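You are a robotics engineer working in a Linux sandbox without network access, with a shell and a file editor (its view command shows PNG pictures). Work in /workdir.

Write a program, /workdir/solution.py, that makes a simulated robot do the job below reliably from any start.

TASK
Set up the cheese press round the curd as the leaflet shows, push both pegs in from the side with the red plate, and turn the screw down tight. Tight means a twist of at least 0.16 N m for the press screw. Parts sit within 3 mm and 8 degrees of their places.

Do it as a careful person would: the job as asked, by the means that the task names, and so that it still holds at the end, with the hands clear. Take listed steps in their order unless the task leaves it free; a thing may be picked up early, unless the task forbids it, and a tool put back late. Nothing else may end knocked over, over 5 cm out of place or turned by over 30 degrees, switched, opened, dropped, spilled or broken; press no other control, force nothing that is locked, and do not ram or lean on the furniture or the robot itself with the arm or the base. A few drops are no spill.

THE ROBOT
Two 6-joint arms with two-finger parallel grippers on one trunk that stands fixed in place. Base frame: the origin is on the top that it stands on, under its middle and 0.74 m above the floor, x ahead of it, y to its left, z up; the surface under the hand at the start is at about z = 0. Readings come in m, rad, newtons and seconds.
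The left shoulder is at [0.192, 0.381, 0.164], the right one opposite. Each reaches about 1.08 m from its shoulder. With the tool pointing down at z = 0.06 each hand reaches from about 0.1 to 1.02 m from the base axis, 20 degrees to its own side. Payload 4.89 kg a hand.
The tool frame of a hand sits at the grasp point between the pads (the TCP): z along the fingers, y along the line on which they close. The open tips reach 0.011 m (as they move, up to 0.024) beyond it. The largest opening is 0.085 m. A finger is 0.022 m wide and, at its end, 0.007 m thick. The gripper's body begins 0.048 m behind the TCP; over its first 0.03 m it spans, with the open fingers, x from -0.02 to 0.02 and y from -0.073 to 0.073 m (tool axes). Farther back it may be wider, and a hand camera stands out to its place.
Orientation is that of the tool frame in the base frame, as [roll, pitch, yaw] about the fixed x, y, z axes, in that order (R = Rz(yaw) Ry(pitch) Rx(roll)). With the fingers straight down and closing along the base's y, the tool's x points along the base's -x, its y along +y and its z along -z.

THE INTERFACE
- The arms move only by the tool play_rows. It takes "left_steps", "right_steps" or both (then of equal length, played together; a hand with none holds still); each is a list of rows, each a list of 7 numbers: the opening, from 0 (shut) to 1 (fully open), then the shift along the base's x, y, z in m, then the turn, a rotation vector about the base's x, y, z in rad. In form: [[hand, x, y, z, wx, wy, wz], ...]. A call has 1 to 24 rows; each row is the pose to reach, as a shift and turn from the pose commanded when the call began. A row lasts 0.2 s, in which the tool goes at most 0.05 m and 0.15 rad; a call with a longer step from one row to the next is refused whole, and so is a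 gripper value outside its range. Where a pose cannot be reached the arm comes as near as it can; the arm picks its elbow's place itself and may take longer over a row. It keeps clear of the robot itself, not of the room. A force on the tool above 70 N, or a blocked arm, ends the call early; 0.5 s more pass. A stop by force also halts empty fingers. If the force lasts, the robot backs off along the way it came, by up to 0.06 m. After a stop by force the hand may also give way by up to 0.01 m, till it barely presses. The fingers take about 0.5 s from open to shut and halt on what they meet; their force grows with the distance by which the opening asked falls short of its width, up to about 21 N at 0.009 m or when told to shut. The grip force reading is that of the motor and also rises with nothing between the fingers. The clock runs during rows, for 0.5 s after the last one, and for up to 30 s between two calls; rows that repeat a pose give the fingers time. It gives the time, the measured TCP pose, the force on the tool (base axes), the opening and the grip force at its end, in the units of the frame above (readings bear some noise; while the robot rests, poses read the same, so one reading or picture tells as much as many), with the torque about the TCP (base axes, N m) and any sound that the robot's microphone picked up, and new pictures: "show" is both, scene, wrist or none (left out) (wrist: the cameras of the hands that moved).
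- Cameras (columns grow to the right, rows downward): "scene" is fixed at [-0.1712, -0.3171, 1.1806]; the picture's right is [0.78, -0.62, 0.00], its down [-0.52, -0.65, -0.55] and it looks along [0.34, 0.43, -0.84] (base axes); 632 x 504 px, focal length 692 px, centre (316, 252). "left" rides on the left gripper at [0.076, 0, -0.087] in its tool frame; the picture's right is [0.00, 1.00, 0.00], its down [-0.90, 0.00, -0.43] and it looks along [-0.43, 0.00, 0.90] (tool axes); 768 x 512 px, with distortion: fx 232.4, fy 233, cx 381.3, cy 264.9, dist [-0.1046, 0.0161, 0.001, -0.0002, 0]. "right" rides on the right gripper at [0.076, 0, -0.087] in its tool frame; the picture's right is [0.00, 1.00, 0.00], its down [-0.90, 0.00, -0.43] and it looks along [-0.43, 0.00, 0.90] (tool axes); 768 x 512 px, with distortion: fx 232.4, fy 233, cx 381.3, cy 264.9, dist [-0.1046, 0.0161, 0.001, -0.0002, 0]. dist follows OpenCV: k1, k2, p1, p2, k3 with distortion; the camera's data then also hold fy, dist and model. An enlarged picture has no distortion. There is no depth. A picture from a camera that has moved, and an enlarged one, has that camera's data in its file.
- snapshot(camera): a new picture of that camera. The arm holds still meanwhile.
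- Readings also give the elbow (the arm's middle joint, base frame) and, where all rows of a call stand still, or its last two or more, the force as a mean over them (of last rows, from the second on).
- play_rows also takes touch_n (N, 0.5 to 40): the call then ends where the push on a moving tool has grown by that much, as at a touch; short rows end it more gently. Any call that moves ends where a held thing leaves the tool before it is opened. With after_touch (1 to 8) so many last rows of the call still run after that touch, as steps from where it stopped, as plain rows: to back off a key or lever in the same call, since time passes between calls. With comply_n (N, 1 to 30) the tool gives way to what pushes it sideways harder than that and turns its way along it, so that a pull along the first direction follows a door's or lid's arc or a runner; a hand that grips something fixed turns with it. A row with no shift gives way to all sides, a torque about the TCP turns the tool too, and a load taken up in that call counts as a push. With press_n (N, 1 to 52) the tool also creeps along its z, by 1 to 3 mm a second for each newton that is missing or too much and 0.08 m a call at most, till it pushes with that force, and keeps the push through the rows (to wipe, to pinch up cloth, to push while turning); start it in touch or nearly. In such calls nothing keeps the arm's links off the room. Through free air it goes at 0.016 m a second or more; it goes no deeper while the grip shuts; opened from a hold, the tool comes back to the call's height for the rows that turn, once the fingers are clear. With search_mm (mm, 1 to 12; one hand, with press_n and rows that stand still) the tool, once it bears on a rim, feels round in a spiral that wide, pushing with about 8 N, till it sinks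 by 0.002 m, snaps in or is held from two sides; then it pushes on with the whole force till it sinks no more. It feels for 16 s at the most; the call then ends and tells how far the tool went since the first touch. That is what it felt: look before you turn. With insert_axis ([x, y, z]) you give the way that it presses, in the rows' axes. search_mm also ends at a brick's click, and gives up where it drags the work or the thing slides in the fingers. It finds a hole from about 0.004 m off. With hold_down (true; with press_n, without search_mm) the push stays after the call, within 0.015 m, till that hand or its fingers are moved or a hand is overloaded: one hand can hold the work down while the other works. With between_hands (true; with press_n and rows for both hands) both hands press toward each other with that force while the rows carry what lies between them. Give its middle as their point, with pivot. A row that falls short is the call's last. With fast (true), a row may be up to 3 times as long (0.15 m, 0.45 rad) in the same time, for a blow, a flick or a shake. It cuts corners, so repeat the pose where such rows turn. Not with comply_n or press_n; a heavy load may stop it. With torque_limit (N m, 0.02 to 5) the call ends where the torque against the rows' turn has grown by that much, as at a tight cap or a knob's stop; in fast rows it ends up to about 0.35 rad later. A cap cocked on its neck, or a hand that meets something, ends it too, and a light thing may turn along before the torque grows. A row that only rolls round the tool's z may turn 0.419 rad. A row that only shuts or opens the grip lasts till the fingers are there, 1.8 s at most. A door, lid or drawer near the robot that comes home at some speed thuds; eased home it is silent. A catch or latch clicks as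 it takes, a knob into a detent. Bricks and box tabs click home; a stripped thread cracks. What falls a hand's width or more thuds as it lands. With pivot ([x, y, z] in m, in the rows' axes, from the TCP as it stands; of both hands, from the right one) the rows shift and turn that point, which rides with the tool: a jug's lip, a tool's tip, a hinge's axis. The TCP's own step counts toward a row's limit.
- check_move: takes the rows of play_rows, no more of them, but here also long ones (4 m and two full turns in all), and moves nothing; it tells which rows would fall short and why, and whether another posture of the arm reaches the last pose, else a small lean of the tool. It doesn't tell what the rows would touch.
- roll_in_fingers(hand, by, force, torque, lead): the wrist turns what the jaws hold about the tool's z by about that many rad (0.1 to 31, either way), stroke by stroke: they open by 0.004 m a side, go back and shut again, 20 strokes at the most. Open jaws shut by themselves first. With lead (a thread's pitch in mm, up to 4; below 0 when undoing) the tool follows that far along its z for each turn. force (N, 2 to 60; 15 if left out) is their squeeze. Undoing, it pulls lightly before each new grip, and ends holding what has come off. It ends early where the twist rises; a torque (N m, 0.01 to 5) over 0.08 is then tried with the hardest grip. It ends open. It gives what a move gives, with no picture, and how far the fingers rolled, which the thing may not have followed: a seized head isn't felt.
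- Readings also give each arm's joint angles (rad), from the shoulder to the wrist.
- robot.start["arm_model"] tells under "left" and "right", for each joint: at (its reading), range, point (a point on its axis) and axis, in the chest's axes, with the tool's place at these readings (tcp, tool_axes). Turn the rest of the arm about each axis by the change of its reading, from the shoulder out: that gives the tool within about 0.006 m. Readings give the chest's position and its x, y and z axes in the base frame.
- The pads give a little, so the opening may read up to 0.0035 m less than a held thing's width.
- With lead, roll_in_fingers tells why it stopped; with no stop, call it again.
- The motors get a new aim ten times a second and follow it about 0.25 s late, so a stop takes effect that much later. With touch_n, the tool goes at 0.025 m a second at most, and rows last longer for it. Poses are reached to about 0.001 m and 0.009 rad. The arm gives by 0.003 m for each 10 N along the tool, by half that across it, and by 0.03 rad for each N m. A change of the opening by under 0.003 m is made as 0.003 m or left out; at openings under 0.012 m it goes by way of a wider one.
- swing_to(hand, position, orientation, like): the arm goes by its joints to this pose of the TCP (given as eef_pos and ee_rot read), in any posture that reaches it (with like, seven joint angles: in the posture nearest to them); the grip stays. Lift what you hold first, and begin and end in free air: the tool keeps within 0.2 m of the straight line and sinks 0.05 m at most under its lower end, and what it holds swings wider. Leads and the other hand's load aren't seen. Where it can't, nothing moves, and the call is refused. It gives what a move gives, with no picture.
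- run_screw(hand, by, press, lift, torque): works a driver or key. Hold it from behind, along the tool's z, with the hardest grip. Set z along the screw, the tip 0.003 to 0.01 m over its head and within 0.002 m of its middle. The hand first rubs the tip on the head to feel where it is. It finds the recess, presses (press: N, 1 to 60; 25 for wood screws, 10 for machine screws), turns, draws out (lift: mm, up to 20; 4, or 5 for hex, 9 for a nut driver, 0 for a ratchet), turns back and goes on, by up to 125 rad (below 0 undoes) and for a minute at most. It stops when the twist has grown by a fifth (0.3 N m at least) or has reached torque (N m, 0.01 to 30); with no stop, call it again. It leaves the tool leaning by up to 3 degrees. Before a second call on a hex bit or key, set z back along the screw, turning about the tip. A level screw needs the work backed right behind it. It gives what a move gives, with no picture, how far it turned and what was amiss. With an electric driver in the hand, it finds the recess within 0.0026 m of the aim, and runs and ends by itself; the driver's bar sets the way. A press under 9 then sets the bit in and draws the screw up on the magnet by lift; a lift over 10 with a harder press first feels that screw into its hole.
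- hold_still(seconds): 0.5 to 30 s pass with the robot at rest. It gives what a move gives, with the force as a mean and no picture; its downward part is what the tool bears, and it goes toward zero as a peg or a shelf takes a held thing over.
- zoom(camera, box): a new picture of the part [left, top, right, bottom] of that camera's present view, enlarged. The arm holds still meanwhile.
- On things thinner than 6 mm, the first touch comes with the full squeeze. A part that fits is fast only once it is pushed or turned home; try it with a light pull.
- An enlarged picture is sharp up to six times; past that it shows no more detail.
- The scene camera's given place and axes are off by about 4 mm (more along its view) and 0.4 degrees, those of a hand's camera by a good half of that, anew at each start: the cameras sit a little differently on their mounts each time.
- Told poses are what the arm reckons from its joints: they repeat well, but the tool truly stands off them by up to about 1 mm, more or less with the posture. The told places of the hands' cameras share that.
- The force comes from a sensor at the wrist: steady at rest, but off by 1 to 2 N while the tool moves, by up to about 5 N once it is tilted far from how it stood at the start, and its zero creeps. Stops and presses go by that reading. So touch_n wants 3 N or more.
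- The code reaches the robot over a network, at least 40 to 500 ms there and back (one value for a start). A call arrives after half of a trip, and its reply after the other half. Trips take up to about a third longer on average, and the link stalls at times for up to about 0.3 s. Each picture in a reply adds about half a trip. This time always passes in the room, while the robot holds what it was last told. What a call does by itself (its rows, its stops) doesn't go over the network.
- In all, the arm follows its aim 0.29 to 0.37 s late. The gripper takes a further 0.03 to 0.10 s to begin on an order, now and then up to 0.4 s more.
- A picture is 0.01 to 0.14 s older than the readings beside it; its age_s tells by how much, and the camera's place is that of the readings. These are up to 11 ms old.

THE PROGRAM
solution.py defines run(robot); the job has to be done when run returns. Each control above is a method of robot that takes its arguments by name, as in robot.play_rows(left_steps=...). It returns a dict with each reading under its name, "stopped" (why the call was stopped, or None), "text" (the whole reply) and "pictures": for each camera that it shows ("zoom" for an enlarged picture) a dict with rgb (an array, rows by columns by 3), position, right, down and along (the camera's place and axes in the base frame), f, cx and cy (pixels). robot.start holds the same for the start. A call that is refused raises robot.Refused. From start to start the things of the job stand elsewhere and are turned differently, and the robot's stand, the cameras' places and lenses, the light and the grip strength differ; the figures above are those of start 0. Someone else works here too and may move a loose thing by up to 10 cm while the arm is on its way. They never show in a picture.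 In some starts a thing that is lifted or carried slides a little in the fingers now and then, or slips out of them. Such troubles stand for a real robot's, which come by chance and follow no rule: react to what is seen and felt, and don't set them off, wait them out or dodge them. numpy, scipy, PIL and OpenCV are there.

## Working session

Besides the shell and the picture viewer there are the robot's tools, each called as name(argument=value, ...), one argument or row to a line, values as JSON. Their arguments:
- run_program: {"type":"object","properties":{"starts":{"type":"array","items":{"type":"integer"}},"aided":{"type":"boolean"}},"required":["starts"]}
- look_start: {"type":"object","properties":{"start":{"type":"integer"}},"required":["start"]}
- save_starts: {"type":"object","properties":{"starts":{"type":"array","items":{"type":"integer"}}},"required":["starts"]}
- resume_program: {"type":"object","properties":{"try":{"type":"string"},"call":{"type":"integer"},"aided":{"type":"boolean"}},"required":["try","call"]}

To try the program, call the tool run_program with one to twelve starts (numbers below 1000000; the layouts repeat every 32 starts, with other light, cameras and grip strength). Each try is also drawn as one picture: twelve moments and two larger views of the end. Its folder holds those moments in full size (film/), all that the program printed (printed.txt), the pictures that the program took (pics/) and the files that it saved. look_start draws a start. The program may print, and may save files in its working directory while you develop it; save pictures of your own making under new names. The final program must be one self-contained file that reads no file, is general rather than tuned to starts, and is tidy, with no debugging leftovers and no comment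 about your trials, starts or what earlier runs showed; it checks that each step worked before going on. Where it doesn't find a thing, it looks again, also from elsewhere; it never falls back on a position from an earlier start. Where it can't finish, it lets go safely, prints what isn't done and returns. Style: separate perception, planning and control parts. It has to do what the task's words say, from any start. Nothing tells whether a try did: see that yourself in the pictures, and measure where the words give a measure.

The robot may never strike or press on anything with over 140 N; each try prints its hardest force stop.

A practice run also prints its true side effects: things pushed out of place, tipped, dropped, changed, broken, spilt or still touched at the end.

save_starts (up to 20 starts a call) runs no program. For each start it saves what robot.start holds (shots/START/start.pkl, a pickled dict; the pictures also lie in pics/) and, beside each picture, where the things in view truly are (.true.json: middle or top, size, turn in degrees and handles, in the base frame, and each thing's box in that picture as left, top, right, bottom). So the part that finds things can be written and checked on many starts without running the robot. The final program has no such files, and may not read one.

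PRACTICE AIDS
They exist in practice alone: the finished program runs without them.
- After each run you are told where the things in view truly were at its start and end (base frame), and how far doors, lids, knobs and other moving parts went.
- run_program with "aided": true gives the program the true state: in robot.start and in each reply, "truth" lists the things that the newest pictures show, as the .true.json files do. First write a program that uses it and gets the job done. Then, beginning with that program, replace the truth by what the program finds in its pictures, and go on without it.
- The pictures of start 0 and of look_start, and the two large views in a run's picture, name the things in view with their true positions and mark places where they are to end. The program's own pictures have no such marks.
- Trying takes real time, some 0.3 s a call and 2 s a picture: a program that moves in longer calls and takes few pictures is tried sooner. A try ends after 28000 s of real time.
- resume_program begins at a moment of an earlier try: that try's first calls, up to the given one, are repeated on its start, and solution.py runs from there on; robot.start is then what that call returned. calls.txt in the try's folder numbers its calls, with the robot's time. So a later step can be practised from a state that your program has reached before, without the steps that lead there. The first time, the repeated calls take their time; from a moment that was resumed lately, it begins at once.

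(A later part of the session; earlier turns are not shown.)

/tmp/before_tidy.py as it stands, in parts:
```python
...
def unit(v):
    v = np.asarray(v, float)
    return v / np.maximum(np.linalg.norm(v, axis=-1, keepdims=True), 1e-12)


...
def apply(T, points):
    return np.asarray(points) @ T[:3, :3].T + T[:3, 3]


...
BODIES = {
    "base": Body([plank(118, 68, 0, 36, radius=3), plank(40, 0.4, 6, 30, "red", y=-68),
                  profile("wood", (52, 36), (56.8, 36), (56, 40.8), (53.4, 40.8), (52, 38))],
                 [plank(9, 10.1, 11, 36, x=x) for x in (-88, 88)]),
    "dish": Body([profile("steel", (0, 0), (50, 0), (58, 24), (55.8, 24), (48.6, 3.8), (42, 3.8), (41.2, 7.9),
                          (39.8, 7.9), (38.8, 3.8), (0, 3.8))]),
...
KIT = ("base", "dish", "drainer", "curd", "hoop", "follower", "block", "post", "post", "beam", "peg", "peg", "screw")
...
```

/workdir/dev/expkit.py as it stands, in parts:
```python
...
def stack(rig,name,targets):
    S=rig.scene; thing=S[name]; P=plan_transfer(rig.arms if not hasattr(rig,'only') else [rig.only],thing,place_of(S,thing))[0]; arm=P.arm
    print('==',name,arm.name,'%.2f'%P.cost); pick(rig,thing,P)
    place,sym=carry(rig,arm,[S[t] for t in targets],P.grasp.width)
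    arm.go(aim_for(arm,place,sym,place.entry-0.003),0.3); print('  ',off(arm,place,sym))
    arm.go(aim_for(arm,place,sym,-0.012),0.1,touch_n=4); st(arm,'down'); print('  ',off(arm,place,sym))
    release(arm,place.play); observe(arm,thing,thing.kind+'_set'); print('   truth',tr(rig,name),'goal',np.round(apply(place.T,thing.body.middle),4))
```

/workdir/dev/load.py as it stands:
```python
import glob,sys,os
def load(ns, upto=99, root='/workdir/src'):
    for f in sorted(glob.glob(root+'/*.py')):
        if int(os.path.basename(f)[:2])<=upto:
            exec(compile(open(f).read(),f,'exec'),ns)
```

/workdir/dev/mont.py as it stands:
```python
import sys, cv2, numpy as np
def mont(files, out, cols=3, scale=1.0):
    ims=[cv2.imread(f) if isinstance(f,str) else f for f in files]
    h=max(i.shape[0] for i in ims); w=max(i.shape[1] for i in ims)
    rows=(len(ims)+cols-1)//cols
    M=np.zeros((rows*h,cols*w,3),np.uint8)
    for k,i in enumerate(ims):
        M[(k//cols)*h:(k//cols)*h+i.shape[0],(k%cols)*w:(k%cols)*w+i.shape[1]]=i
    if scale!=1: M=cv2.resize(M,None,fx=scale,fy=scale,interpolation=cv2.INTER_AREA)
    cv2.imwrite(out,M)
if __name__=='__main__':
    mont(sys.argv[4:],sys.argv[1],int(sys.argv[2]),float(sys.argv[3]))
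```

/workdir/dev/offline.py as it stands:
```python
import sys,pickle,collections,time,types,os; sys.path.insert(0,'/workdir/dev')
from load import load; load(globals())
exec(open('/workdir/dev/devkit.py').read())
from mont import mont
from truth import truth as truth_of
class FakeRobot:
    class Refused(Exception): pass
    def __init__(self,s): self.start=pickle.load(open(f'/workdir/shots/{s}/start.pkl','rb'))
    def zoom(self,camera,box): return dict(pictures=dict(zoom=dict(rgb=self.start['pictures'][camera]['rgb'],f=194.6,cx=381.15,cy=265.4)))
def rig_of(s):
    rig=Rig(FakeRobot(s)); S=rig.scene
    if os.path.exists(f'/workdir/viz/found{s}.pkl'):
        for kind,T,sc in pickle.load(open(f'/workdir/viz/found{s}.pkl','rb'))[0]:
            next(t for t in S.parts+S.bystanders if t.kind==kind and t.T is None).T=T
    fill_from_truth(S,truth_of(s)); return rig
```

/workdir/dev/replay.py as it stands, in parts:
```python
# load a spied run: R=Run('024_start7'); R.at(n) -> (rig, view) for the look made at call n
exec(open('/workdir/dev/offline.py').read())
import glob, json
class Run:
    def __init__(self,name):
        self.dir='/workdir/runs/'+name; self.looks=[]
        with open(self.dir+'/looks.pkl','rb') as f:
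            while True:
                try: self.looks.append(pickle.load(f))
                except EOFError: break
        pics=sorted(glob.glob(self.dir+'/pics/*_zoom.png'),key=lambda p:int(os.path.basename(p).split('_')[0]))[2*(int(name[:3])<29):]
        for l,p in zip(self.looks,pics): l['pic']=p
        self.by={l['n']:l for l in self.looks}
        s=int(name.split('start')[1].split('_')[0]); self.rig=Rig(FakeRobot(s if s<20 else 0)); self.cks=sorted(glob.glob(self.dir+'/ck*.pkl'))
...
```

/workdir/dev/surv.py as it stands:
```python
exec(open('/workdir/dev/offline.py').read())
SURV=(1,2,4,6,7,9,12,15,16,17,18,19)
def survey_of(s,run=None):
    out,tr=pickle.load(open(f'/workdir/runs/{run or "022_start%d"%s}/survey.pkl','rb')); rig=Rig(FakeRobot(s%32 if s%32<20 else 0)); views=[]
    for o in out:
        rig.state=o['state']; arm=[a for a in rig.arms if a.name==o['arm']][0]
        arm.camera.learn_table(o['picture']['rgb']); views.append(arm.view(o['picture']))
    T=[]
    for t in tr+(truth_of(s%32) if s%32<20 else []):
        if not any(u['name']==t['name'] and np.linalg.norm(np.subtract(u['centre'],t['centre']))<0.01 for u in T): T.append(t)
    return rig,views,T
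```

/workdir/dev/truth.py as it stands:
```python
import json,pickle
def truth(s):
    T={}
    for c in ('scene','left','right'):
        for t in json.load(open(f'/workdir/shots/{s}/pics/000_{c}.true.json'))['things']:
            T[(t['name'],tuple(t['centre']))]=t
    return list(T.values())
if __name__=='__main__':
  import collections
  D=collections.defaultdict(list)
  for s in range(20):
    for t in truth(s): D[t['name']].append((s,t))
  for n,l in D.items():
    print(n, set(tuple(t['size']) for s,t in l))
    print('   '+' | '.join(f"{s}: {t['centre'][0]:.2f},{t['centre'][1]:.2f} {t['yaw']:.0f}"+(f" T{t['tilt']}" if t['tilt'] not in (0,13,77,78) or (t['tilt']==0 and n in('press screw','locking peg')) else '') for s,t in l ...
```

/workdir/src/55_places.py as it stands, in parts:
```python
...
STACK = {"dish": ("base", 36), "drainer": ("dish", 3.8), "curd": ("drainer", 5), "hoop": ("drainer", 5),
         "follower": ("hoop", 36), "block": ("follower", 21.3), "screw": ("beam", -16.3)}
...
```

```bash
cd /workdir && grep -h "pushed" runs/0[34]*/log.txt | sed 's/.*pushed //' | tr -d '[]' | awk '{k=$1; s=$2; n[k]++; if ((k!="peg" && k!="screw" && s>1.5) || (k=="peg" && s>22) || (k=="screw" && s>24)) print k, s}' | sort | awk '{a[$1]=a[$1]" "$2} END{for(k in a) print k":"a[k]}'; grep -h "pushed" runs/0[34]*/log.txt | sed 's/.*pushed //' | awk '{n[$1]++} END{for(k in n) printf "%s %d; ", k, n[k]}'; echo; grep -n "pushed beam" runs/0[34]*/log.txt | tr -d '[]' | awk '{ if ($(NF-2)>1.5) print}' | cut -c1-150 | head -40
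```

```text
curd: 1.7 2.1 2.2
beam: 46.5 46.5 46.6 46.6 46.6 46.6 46.7 46.7 46.7 46.7 46.7 46.7 46.8 46.8 46.8 46.9 46.9 46.9 46.9 47.1
peg: 28.1 30.3
screw: 43.3 43.4 43.7 43.7 43.7 44. 44.1 44.1 44.1 44.3 44.5 45. 45.1 45.2 45.2 45.3 45.4
post: 11.9 22.5 22.8 23.1 5.5 8.2
dish 52; block 51; curd 56; beam 69; drainer 53; follower 51; hoop 52; peg 111; screw 82; post 105; 
runs/035_start6/log.txt:205:348 827s c269   pushed beam 46.8  0.5  4.9
runs/035_start6/log.txt:213:359 841s c271   pushed beam 46.8  0.8  4.9
runs/035_start6/log.txt:222:370 854s c272   pushed beam 46.7  1.1  0.5
runs/035_start6/log.txt:232:381 867s c273   pushed beam 46.6  0.8  3.3
runs/035_start6/log.txt:242:392 881s c275   pushed beam 46.7  0.8  3.1
runs/035_start6/log.txt:255:404 895s c276   pushed beam 46.9  0.7  7.4
runs/035_start6/log.txt:265:415 908s c278   pushed beam 47.1  0.6  5.2
runs/035_start6/log.txt:275:426 922s c279   pushed beam 46.5  1.1  5.6
runs/035_start6/log.txt:285:437 936s c281   pushed beam 46.9  0.9  4.9
runs/035_start6/log.txt:295:448 949s c282   pushed beam 46.5  1.2  3.1
runs/035_start6/log.txt:316:493 1043s c289   pushed beam 46.7  0.5  4.4
runs/035_start6/log.txt:324:504 1056s c290   pushed beam 46.6  0.7  3.7
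runs/035_start6/log.txt:332:515 1069s c292   pushed beam 46.7  1.2  1.4
runs/035_start6/log.txt:340:526 1083s c293   pushed beam 46.6  0.8  2.8
runs/035_start6/log.txt:348:537 1096s c294   pushed beam 46.6  0.8  2.7
runs/035_start6/log.txt:358:549 1110s c296   pushed beam 46.9  0.9  2.9
runs/035_start6/log.txt:366:560 1123s c297   pushed beam 46.7  0.5  1.2
runs/035_start6/log.txt:374:571 1136s c298   pushed beam 46.7  0.8  1.3
runs/035_start6/log.txt:382:582 1149s c299   pushed beam 46.8  1.2  1.3
runs/035_start6/log.txt:390:593 1162s c301   pushed beam 46.9  1.4  0.4
```

```bash
cd /workdir && for f in runs/0[34]*/log.txt; do awk '/go touch/{t=t" "$6; if($5!="touch")t=t"?"; last=$0; n++; a[n]=$0} /== /{n=0} /pushed/{s=""; for(i=1;i<=n;i++){split(a[i],w,"go touch "); split(w[2],u," "); if(u[1]!=5 && u[1]!=12 && u[1]!=10) s=s" "u[1]}; print $5, s; n=0}' $f; done | sort | uniq -c | head -40; cat /tmp/t4.py | head -30; sed -n 1,140p src/34_finder.py | grep -n "def settle" ; grep -n -A22 "^def settle\|^def track\|^def resting_guess" src/*.py | cut -d- -f3- | cut -c1-140
```

```text
     49 beam  4
     20 beam  4 8 14
     51 block  4
     56 curd 
     52 dish  4
     53 drainer  4
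     51 follower  4
     50 hoop  4
      2 hoop  4 7
    111 peg 
     86 post  4
     13 post  4 9
      6 post  4 9 16
     62 screw  4
     20 screw  4 8
import pickle,glob,sys,numpy as np
for d in sorted(sum([glob.glob(f'/workdir/runs/{b}_*') for b in sys.argv[1:]],[])):
    last={}
    with open(d+'/looks.pkl','rb') as f:
        while True:
            try: l=pickle.load(f)
            except EOFError: break
            for t in l['truth']: last[t['name']]=t
    b=last['cheese press base']; c=np.array(b['centre'])
    print(d[-12:],*[f"{n.split()[-1]} {np.round((np.array(last[n]['centre'])-c)[:2]*1000).astype(int)}" for n in ('whey dish','drainer','round curd','mould hoop','follower','pressure block','press screw')])
print(b)
src/34_finder.py:120:def resting_guess(kind, T, spread=0.01, give=1.0):
    """A guess that a thing is about here and rests as it does now; `give` loosens its height and lean."""
    if not leans(kind, T):
        T = levelled(kind, T)
    if abs(lowest_point(kind, T)) < 3 * MM:
        T = shift(-lowest_point(kind, T) * Z) @ T
    body, axis = BODIES[kind], T[:3, 2]
    middle = apply(T, body.middle)
    if abs(axis[2]) > 0.9:
        spin = 1e-4 if kind not in FOLDS and kind != "screw" else 0.2
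        lean = 1e-5 if kind == "base" else 0.004 * give
        return Guess(body, T, [spread, spread, 0.7 * MM * give, lean, lean, spin], shift(*middle[:2], lowest_point(kind, T)))
    roll = 0.3 if kind == "screw" else 0.004 * give
    return Guess(body, T, [0.7 * MM * give, spread, spread, 0.2, 0.008 * give, roll], frame(middle, axis, Z))


def nearest_views(views, kind, T, scenery, count=5):
    """The views that show a thing best."""
    points = apply(T, skin_of(kind)[0][::len(skin_of(kind)[0]) // 12])

    def merit(view):
        pixels = view.project(points)
        shown = view.shows(pixels, 5) & (np.linalg.norm(points - view.eye, axis=1) < 0.8)

src/34_finder.py:159:def settle(kind, T, views, scenery, spread=0.01, give=1.0):
    """Fits a resting thing to the views, from a pose that is off by about `spread`."""
    spans = (7 * MM, 3 * MM, 1.5 * MM) if spread > 5 * MM else (2 * spread + MM, 2 * MM, MM)
    return judge(kind, resting_guess(kind, T, spread, give), views, scenery, spans)


def best_of(sightings):
    return max(sightings, key=lambda sighting: sighting.score)


def unless_bettered(sighting, others, margin=0.02):
    """A sighting, or the best of the others if that is clearly better."""
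    return best_of([sighting] + [other for other in others if other.score > sighting.score + margin])


src/34_finder.py:174:def track(kind, T, views, scenery, spread, give=1.0):
    """Fits a resting thing that most likely is still where it was."""
    stayed = judge(kind, resting_guess(kind, T, spread, give), views, scenery, (1.5 * MM, MM))
    return unless_bettered(stayed, [settle(kind, T, views, scenery, spread, give)])


def fit_held(kind, poses, tool, gap, views, scenery):
    """Fits a held part from the poses it has had, first that in which it was taken; it may have slid or swung since."""
    pads = tool @ shift(0, 0, 0.01)
    doubt = np.array([2 * MM, 0.5 * MM, MM, 0.008, 0.04, 0.02])
    squeeze = tool @ np.diag([1, max((gap + PAD_GIVE) / CURD_WIDTH, 0.8) if kind == "curd" else 1, 1, 1]) @ inverse(tool)

    def fit(start, loose=1.0, spans=(4 * MM, 2 * MM, MM)):
        sighting = judge(kind, Guess(BODIES[kind], squeeze @ start, loose * doubt, pads), views, scenery, spans)
        P = inverse(squeeze) @ sighting.T
        return sighting._replace(T=frame(P[:3, 3], P[:3, 2], P[:3, 0]))

    def merit(sighting):
        """A screw that has swung by a turn or two of its thread looks much the same, so that takes clear evidence."""
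        return sighting.score - 15 * min(distance(sighting.T, poses[0]), 6 * MM) * (kind == "screw")

    found = [fit(T) for T in poses]
    if kind == "screw":
```

```bash
cd /workdir && ls runs/048_start23/pics | grep png | sort -n | tr '\n' ' ' | sed 's/_zoom.png//g' | cut -c1-700
```

```text
000_left.png 000_right.png 000_scene.png 001 002 006 010 012 018 020 023 025 028 030 033 037 039 042 044 047 049 052 054 057 064 067 072 074 075 080 083 088 090 091 097 100 101 103 105 112 114 115 117 118 125 129 131 138 141 142 144 145 147 149 155 162 163 165 166 174 179 180 181 183 184 191 194 196 202 205 206 208 209 215 219 221 227 229 230 233 234 240 243 245 252 254 255 257 258 264 268 270 276 278 279 281 282 289 292 294 301 305 306 308 309 316 321 323 330 334 335 337 338 345 352 354 360 363 364 366 367 375 378 380 386 391 392 394 395 401 405 407 412 415 419 421 428 431 432 433 435 436 437 443 444 449 451 457 460 461 463 464 470 473 475 482 484 485 487 488 494 495 503 509 511 517 521 522
```

```bash
cd /workdir && python /tmp/t4.py 040 041 038 036 | cut -c1-150 | head -40; python dev/mont.py viz/a.png 5 0.5 runs/048_start23/pics/{166,174,179,180,181,183,184,191,194,196,202,205,206,208,209,215,219,221,227,229}_zoom.png
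```

```text
/036_start12 dish [1 0] drainer [1 0] curd [1 0] hoop [1 0] follower [1 1] block [1 1] screw [0 0]
/036_start13 dish [0 0] drainer [1 0] curd [1 0] hoop [1 0] follower [ 0 -1] block [ 1 -1] screw [0 0]
/036_start16 dish [0 0] drainer [-1 -1] curd [-1 -1] hoop [0 0] follower [0 0] block [0 1] screw [  43 -193]
/036_start18 dish [0 0] drainer [1 1] curd [0 1] hoop [0 0] follower [0 1] block [0 1] screw [0 0]
/036_start19 dish [1 0] drainer [1 0] curd [1 0] hoop [2 0] follower [2 0] block [2 0] screw [0 0]
s/036_start5 dish [0 0] drainer [0 0] curd [0 0] hoop [-1  0] follower [-1 -1] block [-1 -1] screw [0 0]
s/036_start6 dish [-1  0] drainer [0 1] curd [0 1] hoop [1 2] follower [1 2] block [1 2] screw [0 0]
s/036_start8 dish [1 1] drainer [0 0] curd [0 0] hoop [ 0 -1] follower [0 0] block [0 0] screw [0 1]
/038_start32 dish [0 0] drainer [ 0 -1] curd [0 0] hoop [ 1 -1] follower [ 1 -1] block [ 1 -1] screw [ 0 -1]
/038_start33 dish [ 1 -1] drainer [ 1 -1] curd [ 1 -1] hoop [1 0] follower [1 0] block [2 1] screw [1 0]
/038_start35 dish [ 0 -1] drainer [ 1 -1] curd [1 0] hoop [1 0] follower [ 2 -1] block [ 2 -1] screw [-1  0]
/038_start39 dish [1 0] drainer [2 0] curd [3 0] hoop [ 2 -1] follower [ 2 -1] block [ 2 -1] screw [1 0]
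/038_start40 dish [1 0] drainer [1 1] curd [1 1] hoop [1 0] follower [1 0] block [0 0] screw [0 0]
/038_start43 dish [ 0 -1] drainer [ 0 -1] curd [ 0 -1] hoop [1 0] follower [1 0] block [1 0] screw [0 0]
/038_start46 dish [1 0] drainer [1 0] curd [2 0] hoop [1 0] follower [1 0] block [0 0] screw [0 0]
/038_start48 dish [0 0] drainer [ 0 -1] curd [ 1 -1] hoop [ 1 -1] follower [1 0] block [ 1 -1] screw [ 0 -1]
040_start100 dish [ 1 -1] drainer [ 1 -1] curd [ 1 -1] hoop [ 1 -1] follower [1 0] block [1 0] screw [0 0]
040_start101 dish [1 0] drainer [0 1] curd [0 0] hoop [0 1] follower [0 0] block [0 0] screw [0 1]
040_start104 dish [0 1] drainer [1 1] curd [1 1] hoop [1 2] follower [1 1] block [1 0] screw [0 1]
040_start107 dish [0 0] drainer [0 0] curd [ 0 -1] hoop [1 0] follower [1 1] block [2 1] screw [ 0 -1]
040_start108 dish [ 1 -1] drainer [1 0] curd [1 0] hoop [1 0] follower [1 1] block [2 1] screw [0 0]
/040_start96 dish [-1  0] drainer [-1 -1] curd [ 0 -1] hoop [ 0 -1] follower [ 0 -1] block [ 0 -1] screw [0 0]
/040_start97 dish [ 1 -1] drainer [ 0 -1] curd [0 0] hoop [ 1 -1] follower [1 0] block [1 0] screw [0 0]
/040_start99 dish [0 0] drainer [1 0] curd [2 0] hoop [2 0] follower [3 0] block [3 0] screw [0 0]
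041_start102 dish [-1 -1] drainer [-1 -1] curd [0 0] hoop [0 0] follower [1 0] block [ 0 -1] screw [127  75]
041_start105 dish [-1  0] drainer [0 1] curd [0 0] hoop [0 0] follower [1 0] block [0 0] screw [  30 -179]
041_start106 dish [ 1 -1] drainer [ 1 -1] curd [ 0 -1] hoop [1 0] follower [ 2 -1] block [ 2 -1] screw [1 0]
041_start109 dish [0 0] drainer [1 0] curd [0 0] hoop [0 0] follower [0 0] block [1 0] screw [0 0]
041_start111 dish [0 0] drainer [0 0] curd [-1 -1] hoop [352 523] follower [-197 -146] block [-217  -34] screw [-118 -239]
041_start112 dish [0 0] drainer [0 0] curd [ 0 -1] hoop [0 0] follower [0 0] block [0 0] screw [0 0]
041_start114 dish [0 0] drainer [1 1] curd [1 1] hoop [0 1] follower [0 0] block [0 0] screw [0 0]
/041_start98 dish [0 0] drainer [0 0] curd [ 0 -1] hoop [0 0] follower [0 0] block [-1  1] screw [0 0]
{'name': 'cheese press base', 'centre': [0.349, 0.012, 0.021], 'size': [0.236, 0.136, 0.041], 'yaw': 91.0, 'tilt': 0, 'foot_top_z': [0.0, 0.041]}
```

View /workdir/viz/a.png

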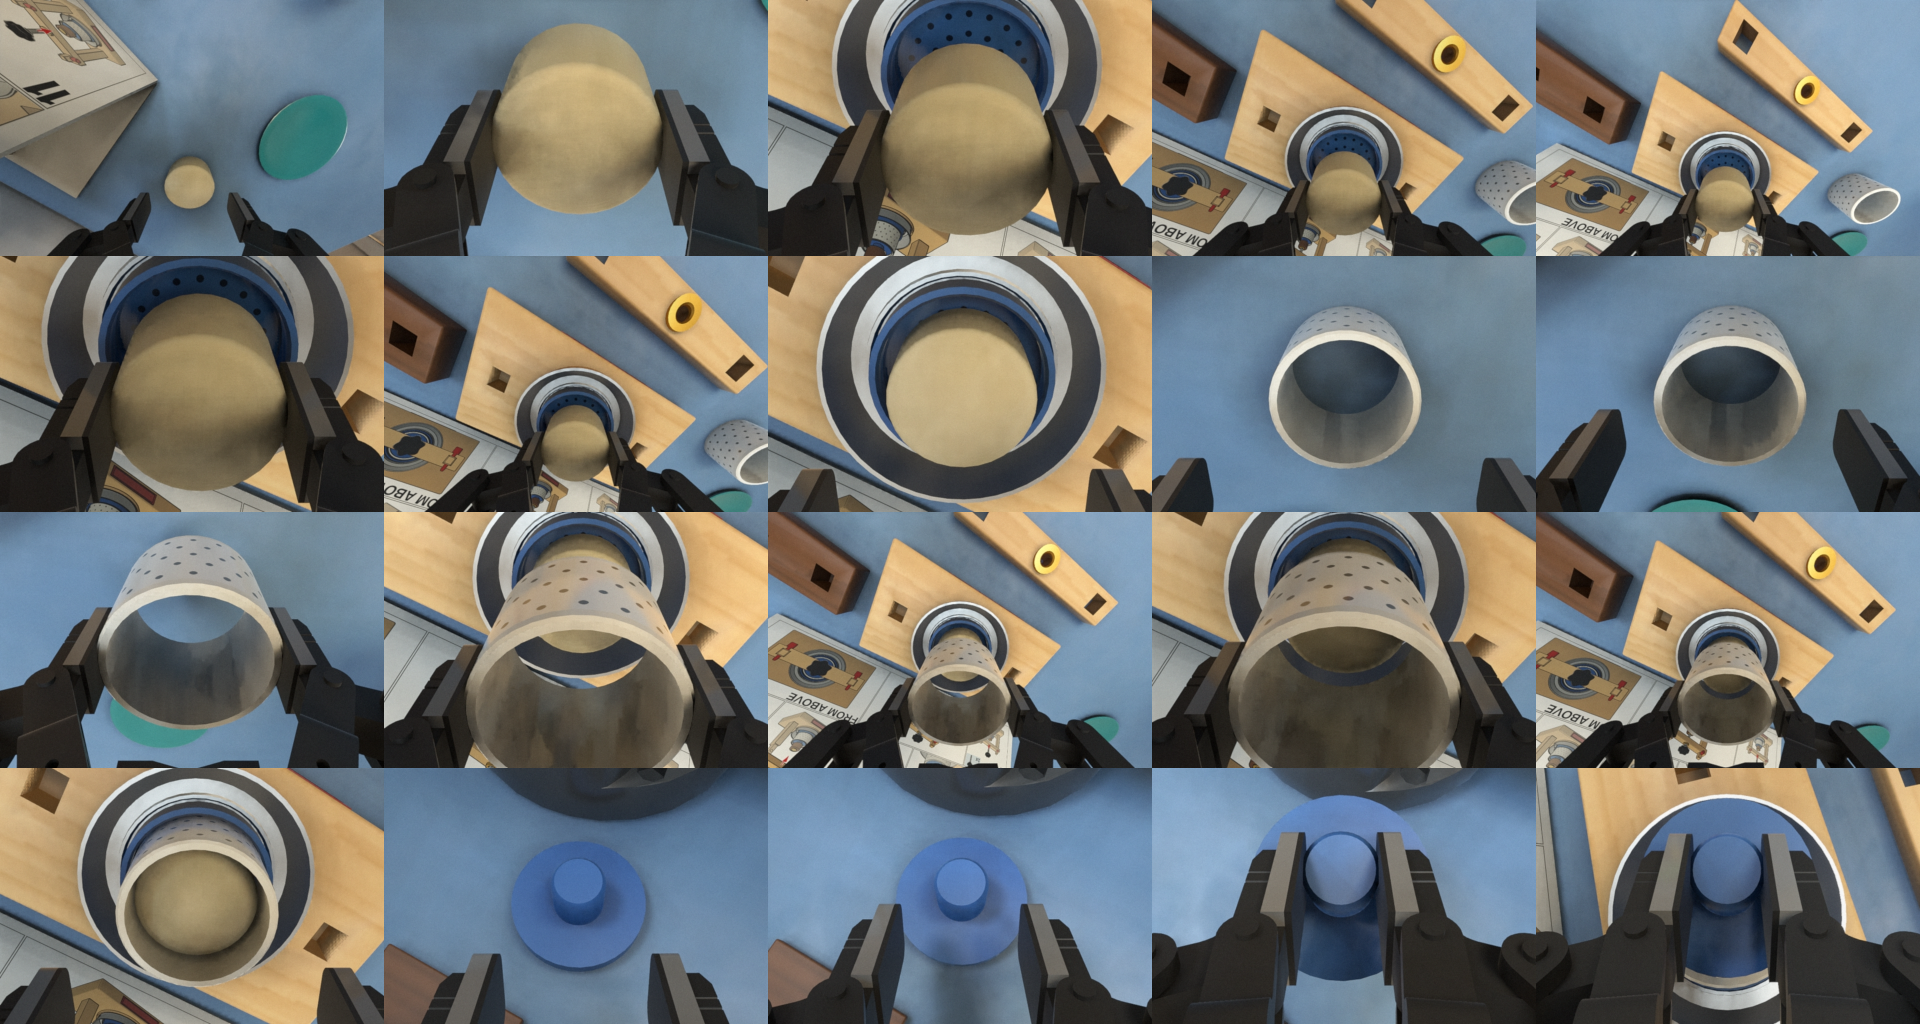

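```bash
cd /workdir && cat > /tmp/t7.py <<'EOF'
exec(open('/workdir/dev/offline.py').read())
import pickle,glob
NAMES={'dish':'whey dish','drainer':'drainer','curd':'round curd','hoop':'mould hoop','follower':'follower','block':'pressure block','base':'cheese press base'}
rows=[]
for d in sorted(sum([glob.glob(f'/workdir/runs/{b}_*') for b in ('034','035','036','037','038','039','040','041')],[])):
    L=[]
    if not os.path.exists(d+'/looks.pkl'): continue
    with open(d+'/looks.pkl','rb') as f:
        while True:
            try: L.append(pickle.load(f))
            except EOFError: break
    for i in range(1,len(L)-1):
        a,l,b=L[i-1],L[i],L[i+1]
        for k in range(1,7):
            if a['things'][k][1] and not l['things'][k][1] and b['things'][k][2] and l['things'][k][0] is not None:
                kind=KIT[k]; tr={t['name']:np.array(t['centre']) for t in l['truth']}
                if NAMES[kind] not in tr or NAMES['base'] not in tr: continue
                s=l['state']; n=l['arm']; R=Rotation.from_euler('xyz',s[n+'_ee_rot']).as_matrix()
                mid=lambda T,kind: apply(T,BODIES[kind].middle)
                B=l['things'][0][0]; axis=B[:3,3]
                tb=tr[NAMES['base']]-(mid(B,'base')-axis)
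                sup=STACK[kind][0]; j=KIT.index(sup)
                rows.append(dict(run=d[-12:],kind=kind,arm=n,R=R,rel=mid(l['things'][k][0],kind)-axis,seen=mid(b['things'][k][0],kind)-b['things'][0][0][:3,3],
                    true=tr[NAMES[kind]]-tb,ebase=axis-tb,sup=(l['things'][j][0][:3,3]-axis), suptrue=tr.get(NAMES[sup],np.full(3,np.nan))-tb))
pickle.dump(rows,open('/tmp/stack.pkl','wb'))
f=lambda v:f"{np.round(np.nanmean(v,0)[:2]*1000,2)}±{np.round(np.nanstd(v,0)[:2]*1000,2)}"
def tool(r,v):
    y=unit(r['R'][:,1]*[1,1,0]); x=np.cross(y,-Z); return np.array([v@x,v@y,0])
for kind in list(NAMES)[:6]:
    Q=[r for r in rows if r['kind']==kind]; print(kind,len(Q))
    for name,g in (('believed at release',lambda r:r['rel']),('true',lambda r:r['true']),('true-believed',lambda r:r['true']-r['rel']),('seen-true',lambda r:r['seen']-r['true']),('seen-believed',lambda r:r['seen']-r['rel']),('base err',lambda r:r['ebase']),('released - support',lambda r:r['rel']-r['sup']),('support err',lambda r:r['sup']-r['suptrue'])):
        print(f'   {name:20s} world',f([g(r) for r in Q]),' tool',f([tool(r,g(r)) for r in Q]))
EOF
python /tmp/t7.py
```

```text
dish 46
   believed at release  world [-0.03 -0.09]±[0.35 0.3 ]  tool [-0.07 -0.2 ]±[0.29 0.31]
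   true                 world [-0.05 -0.03]±[0.47 0.5 ]  tool [0.11 0.02]±[0.52 0.43]
   true-believed        world [-0.03  0.06]±[0.57 0.55]  tool [0.19 0.22]±[0.52 0.52]
   seen-true            world [-0.11 -0.05]±[0.59 0.57]  tool [-0.09 -0.29]±[0.51 0.58]
   seen-believed        world [-0.14  0.  ]±[0.24 0.18]  tool [ 0.1  -0.07]±[0.22 0.23]
   base err             world [ 0.03 -0.09]±[0.64 0.4 ]  tool [0.01 0.16]±[0.58 0.46]
   released - support   world [-0.03 -0.09]±[0.35 0.3 ]  tool [-0.07 -0.2 ]±[0.29 0.31]
   support err          world [0.14 0.01]±[0.13 0.06]  tool [-0.07  0.03]±[0.13 0.13]
drainer 47
   believed at release  world [0.41 0.04]±[0.4  0.42]  tool [-0.19  0.12]±[0.44 0.51]
   true                 world [ 0.09 -0.2 ]±[0.63 0.72]  tool [-0.06 -0.  ]±[0.67 0.71]
   true-believed        world [-0.32 -0.24]±[0.63 0.64]  tool [ 0.13 -0.12]±[0.69 0.68]
   seen-true            world [0.21 0.2 ]±[0.49 0.45]  tool [0.01 0.08]±[0.44 0.57]
   seen-believed        world [-0.11 -0.03]±[0.36 0.42]  tool [ 0.14 -0.04]±[0.45 0.3 ]
   base err             world [-0.26 -0.18]±[0.52 0.44]  tool [-0.1  -0.19]±[0.45 0.56]
   released - support   world [ 0.17 -0.04]±[0.25 0.32]  tool [-0.08  0.01]±[0.32 0.31]
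   support err          world [0.23 0.3 ]±[0.56 0.53]  tool [0.09 0.09]±[0.66 0.53]
curd 47
   believed at release  world [0.46 0.04]±[0.64 0.63]  tool [-0.24 -0.01]±[0.64 0.74]
   true                 world [ 0.13 -0.26]±[0.72 0.93]  tool [-0.45 -0.22]±[0.88 0.67]
   true-believed        world [-0.32 -0.3 ]±[0.46 0.74]  tool [-0.21 -0.22]±[0.74 0.55]
   seen-true            world [0.24 0.25]±[0.38 0.54]  tool [0.21 0.17]±[0.53 0.45]
   seen-believed        world [-0.08 -0.05]±[0.3  0.46]  tool [-0.   -0.05]±[0.51 0.22]
   base err             world [-0.29 -0.25]±[0.54 0.51]  tool [-0.   -0.23]±[0.6  0.54]
   released - support   world [ 0.06 -0.01]±[0.31 0.32]  tool [-0.05 -0.03]±[0.31 0.32]
   support err          world [0.28 0.19]±[0.53 0.41]  tool [-0.14  0.17]±[0.5  0.51]
hoop 44
   believed at release  world [ 0.61 -0.04]±[0.58 0.56]  tool [-0.34  0.01]±[0.62 0.72]
   true                 world [ 0.5  -0.33]±[0.85 0.71]  tool [-0.6  -0.18]±[0.76 0.78]
   true-believed        world [-0.11 -0.29]±[0.56 0.56]  tool [-0.27 -0.18]±[0.52 0.58]
   seen-true            world [0.01 0.37]±[0.6  0.68]  tool [0.44 0.15]±[0.6  0.62]
   seen-believed        world [-0.1   0.08]±[0.25 0.23]  tool [ 0.18 -0.03]±[0.25 0.2 ]
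   base err             world [-0.37 -0.28]±[0.58 0.37]  tool [ 0.08 -0.26]±[0.54 0.57]
   released - support   world [ 0.11 -0.08]±[0.28 0.29]  tool [-0.1  -0.03]±[0.3  0.28]
   support err          world [0.27 0.16]±[0.46 0.44]  tool [-0.13  0.15]±[0.46 0.51]
follower 45
   believed at release  world [ 0.88 -0.05]±[0.71 0.76]  tool [-0.47  0.12]±[0.86 0.94]
   true                 world [ 0.29 -0.01]±[0.78 1.02]  tool [ 0.11 -0.03]±[1.   0.84]
   true-believed        world [-0.59  0.04]±[0.57 0.66]  tool [ 0.59 -0.16]±[0.66 0.54]
   seen-true            world [0.5 0. ]±[0.68 0.67]  tool [-0.42  0.11]±[0.83 0.52]
   seen-believed        world [-0.08  0.04]±[0.38 0.37]  tool [ 0.17 -0.05]±[0.45 0.24]
   base err             world [-0.37 -0.22]±[0.54 0.48]  tool [ 0.11 -0.16]±[0.57 0.58]
   released - support   world [ 0.16 -0.07]±[0.34 0.36]  tool [-0.21  0.06]±[0.35 0.32]
   support err          world [0.32 0.12]±[0.57 0.54]  tool [-0.16  0.1 ]±[0.6  0.58]
block 44
   believed at release  world [0.68 0.13]±[1.02 0.85]  tool [-0.42 -0.02]±[1.08 0.95]
   true                 world [0.48 0.04]±[1.03 0.94]  tool [-0.24 -0.17]±[1.17 0.85]
   true-believed        world [-0.19 -0.09]±[0.56 0.55]  tool [ 0.18 -0.15]±[0.5 0.6]
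   seen-true            world [0.26 0.02]±[0.58 0.49]  tool [-0.23  0.08]±[0.44 0.63]
   seen-believed        world [ 0.07 -0.07]±[0.2  0.26]  tool [-0.05 -0.07]±[0.28 0.18]
   base err             world [-0.26 -0.26]±[0.56 0.55]  tool [ 0.33 -0.12]±[0.57 0.55]
   released - support   world [ 0.09 -0.02]±[0.27 0.31]  tool [-0.13 -0.  ]±[0.3  0.28]
   support err          world [0.1  0.16]±[0.51 0.5 ]  tool [-0.06  0.07]±[0.53 0.51]
```

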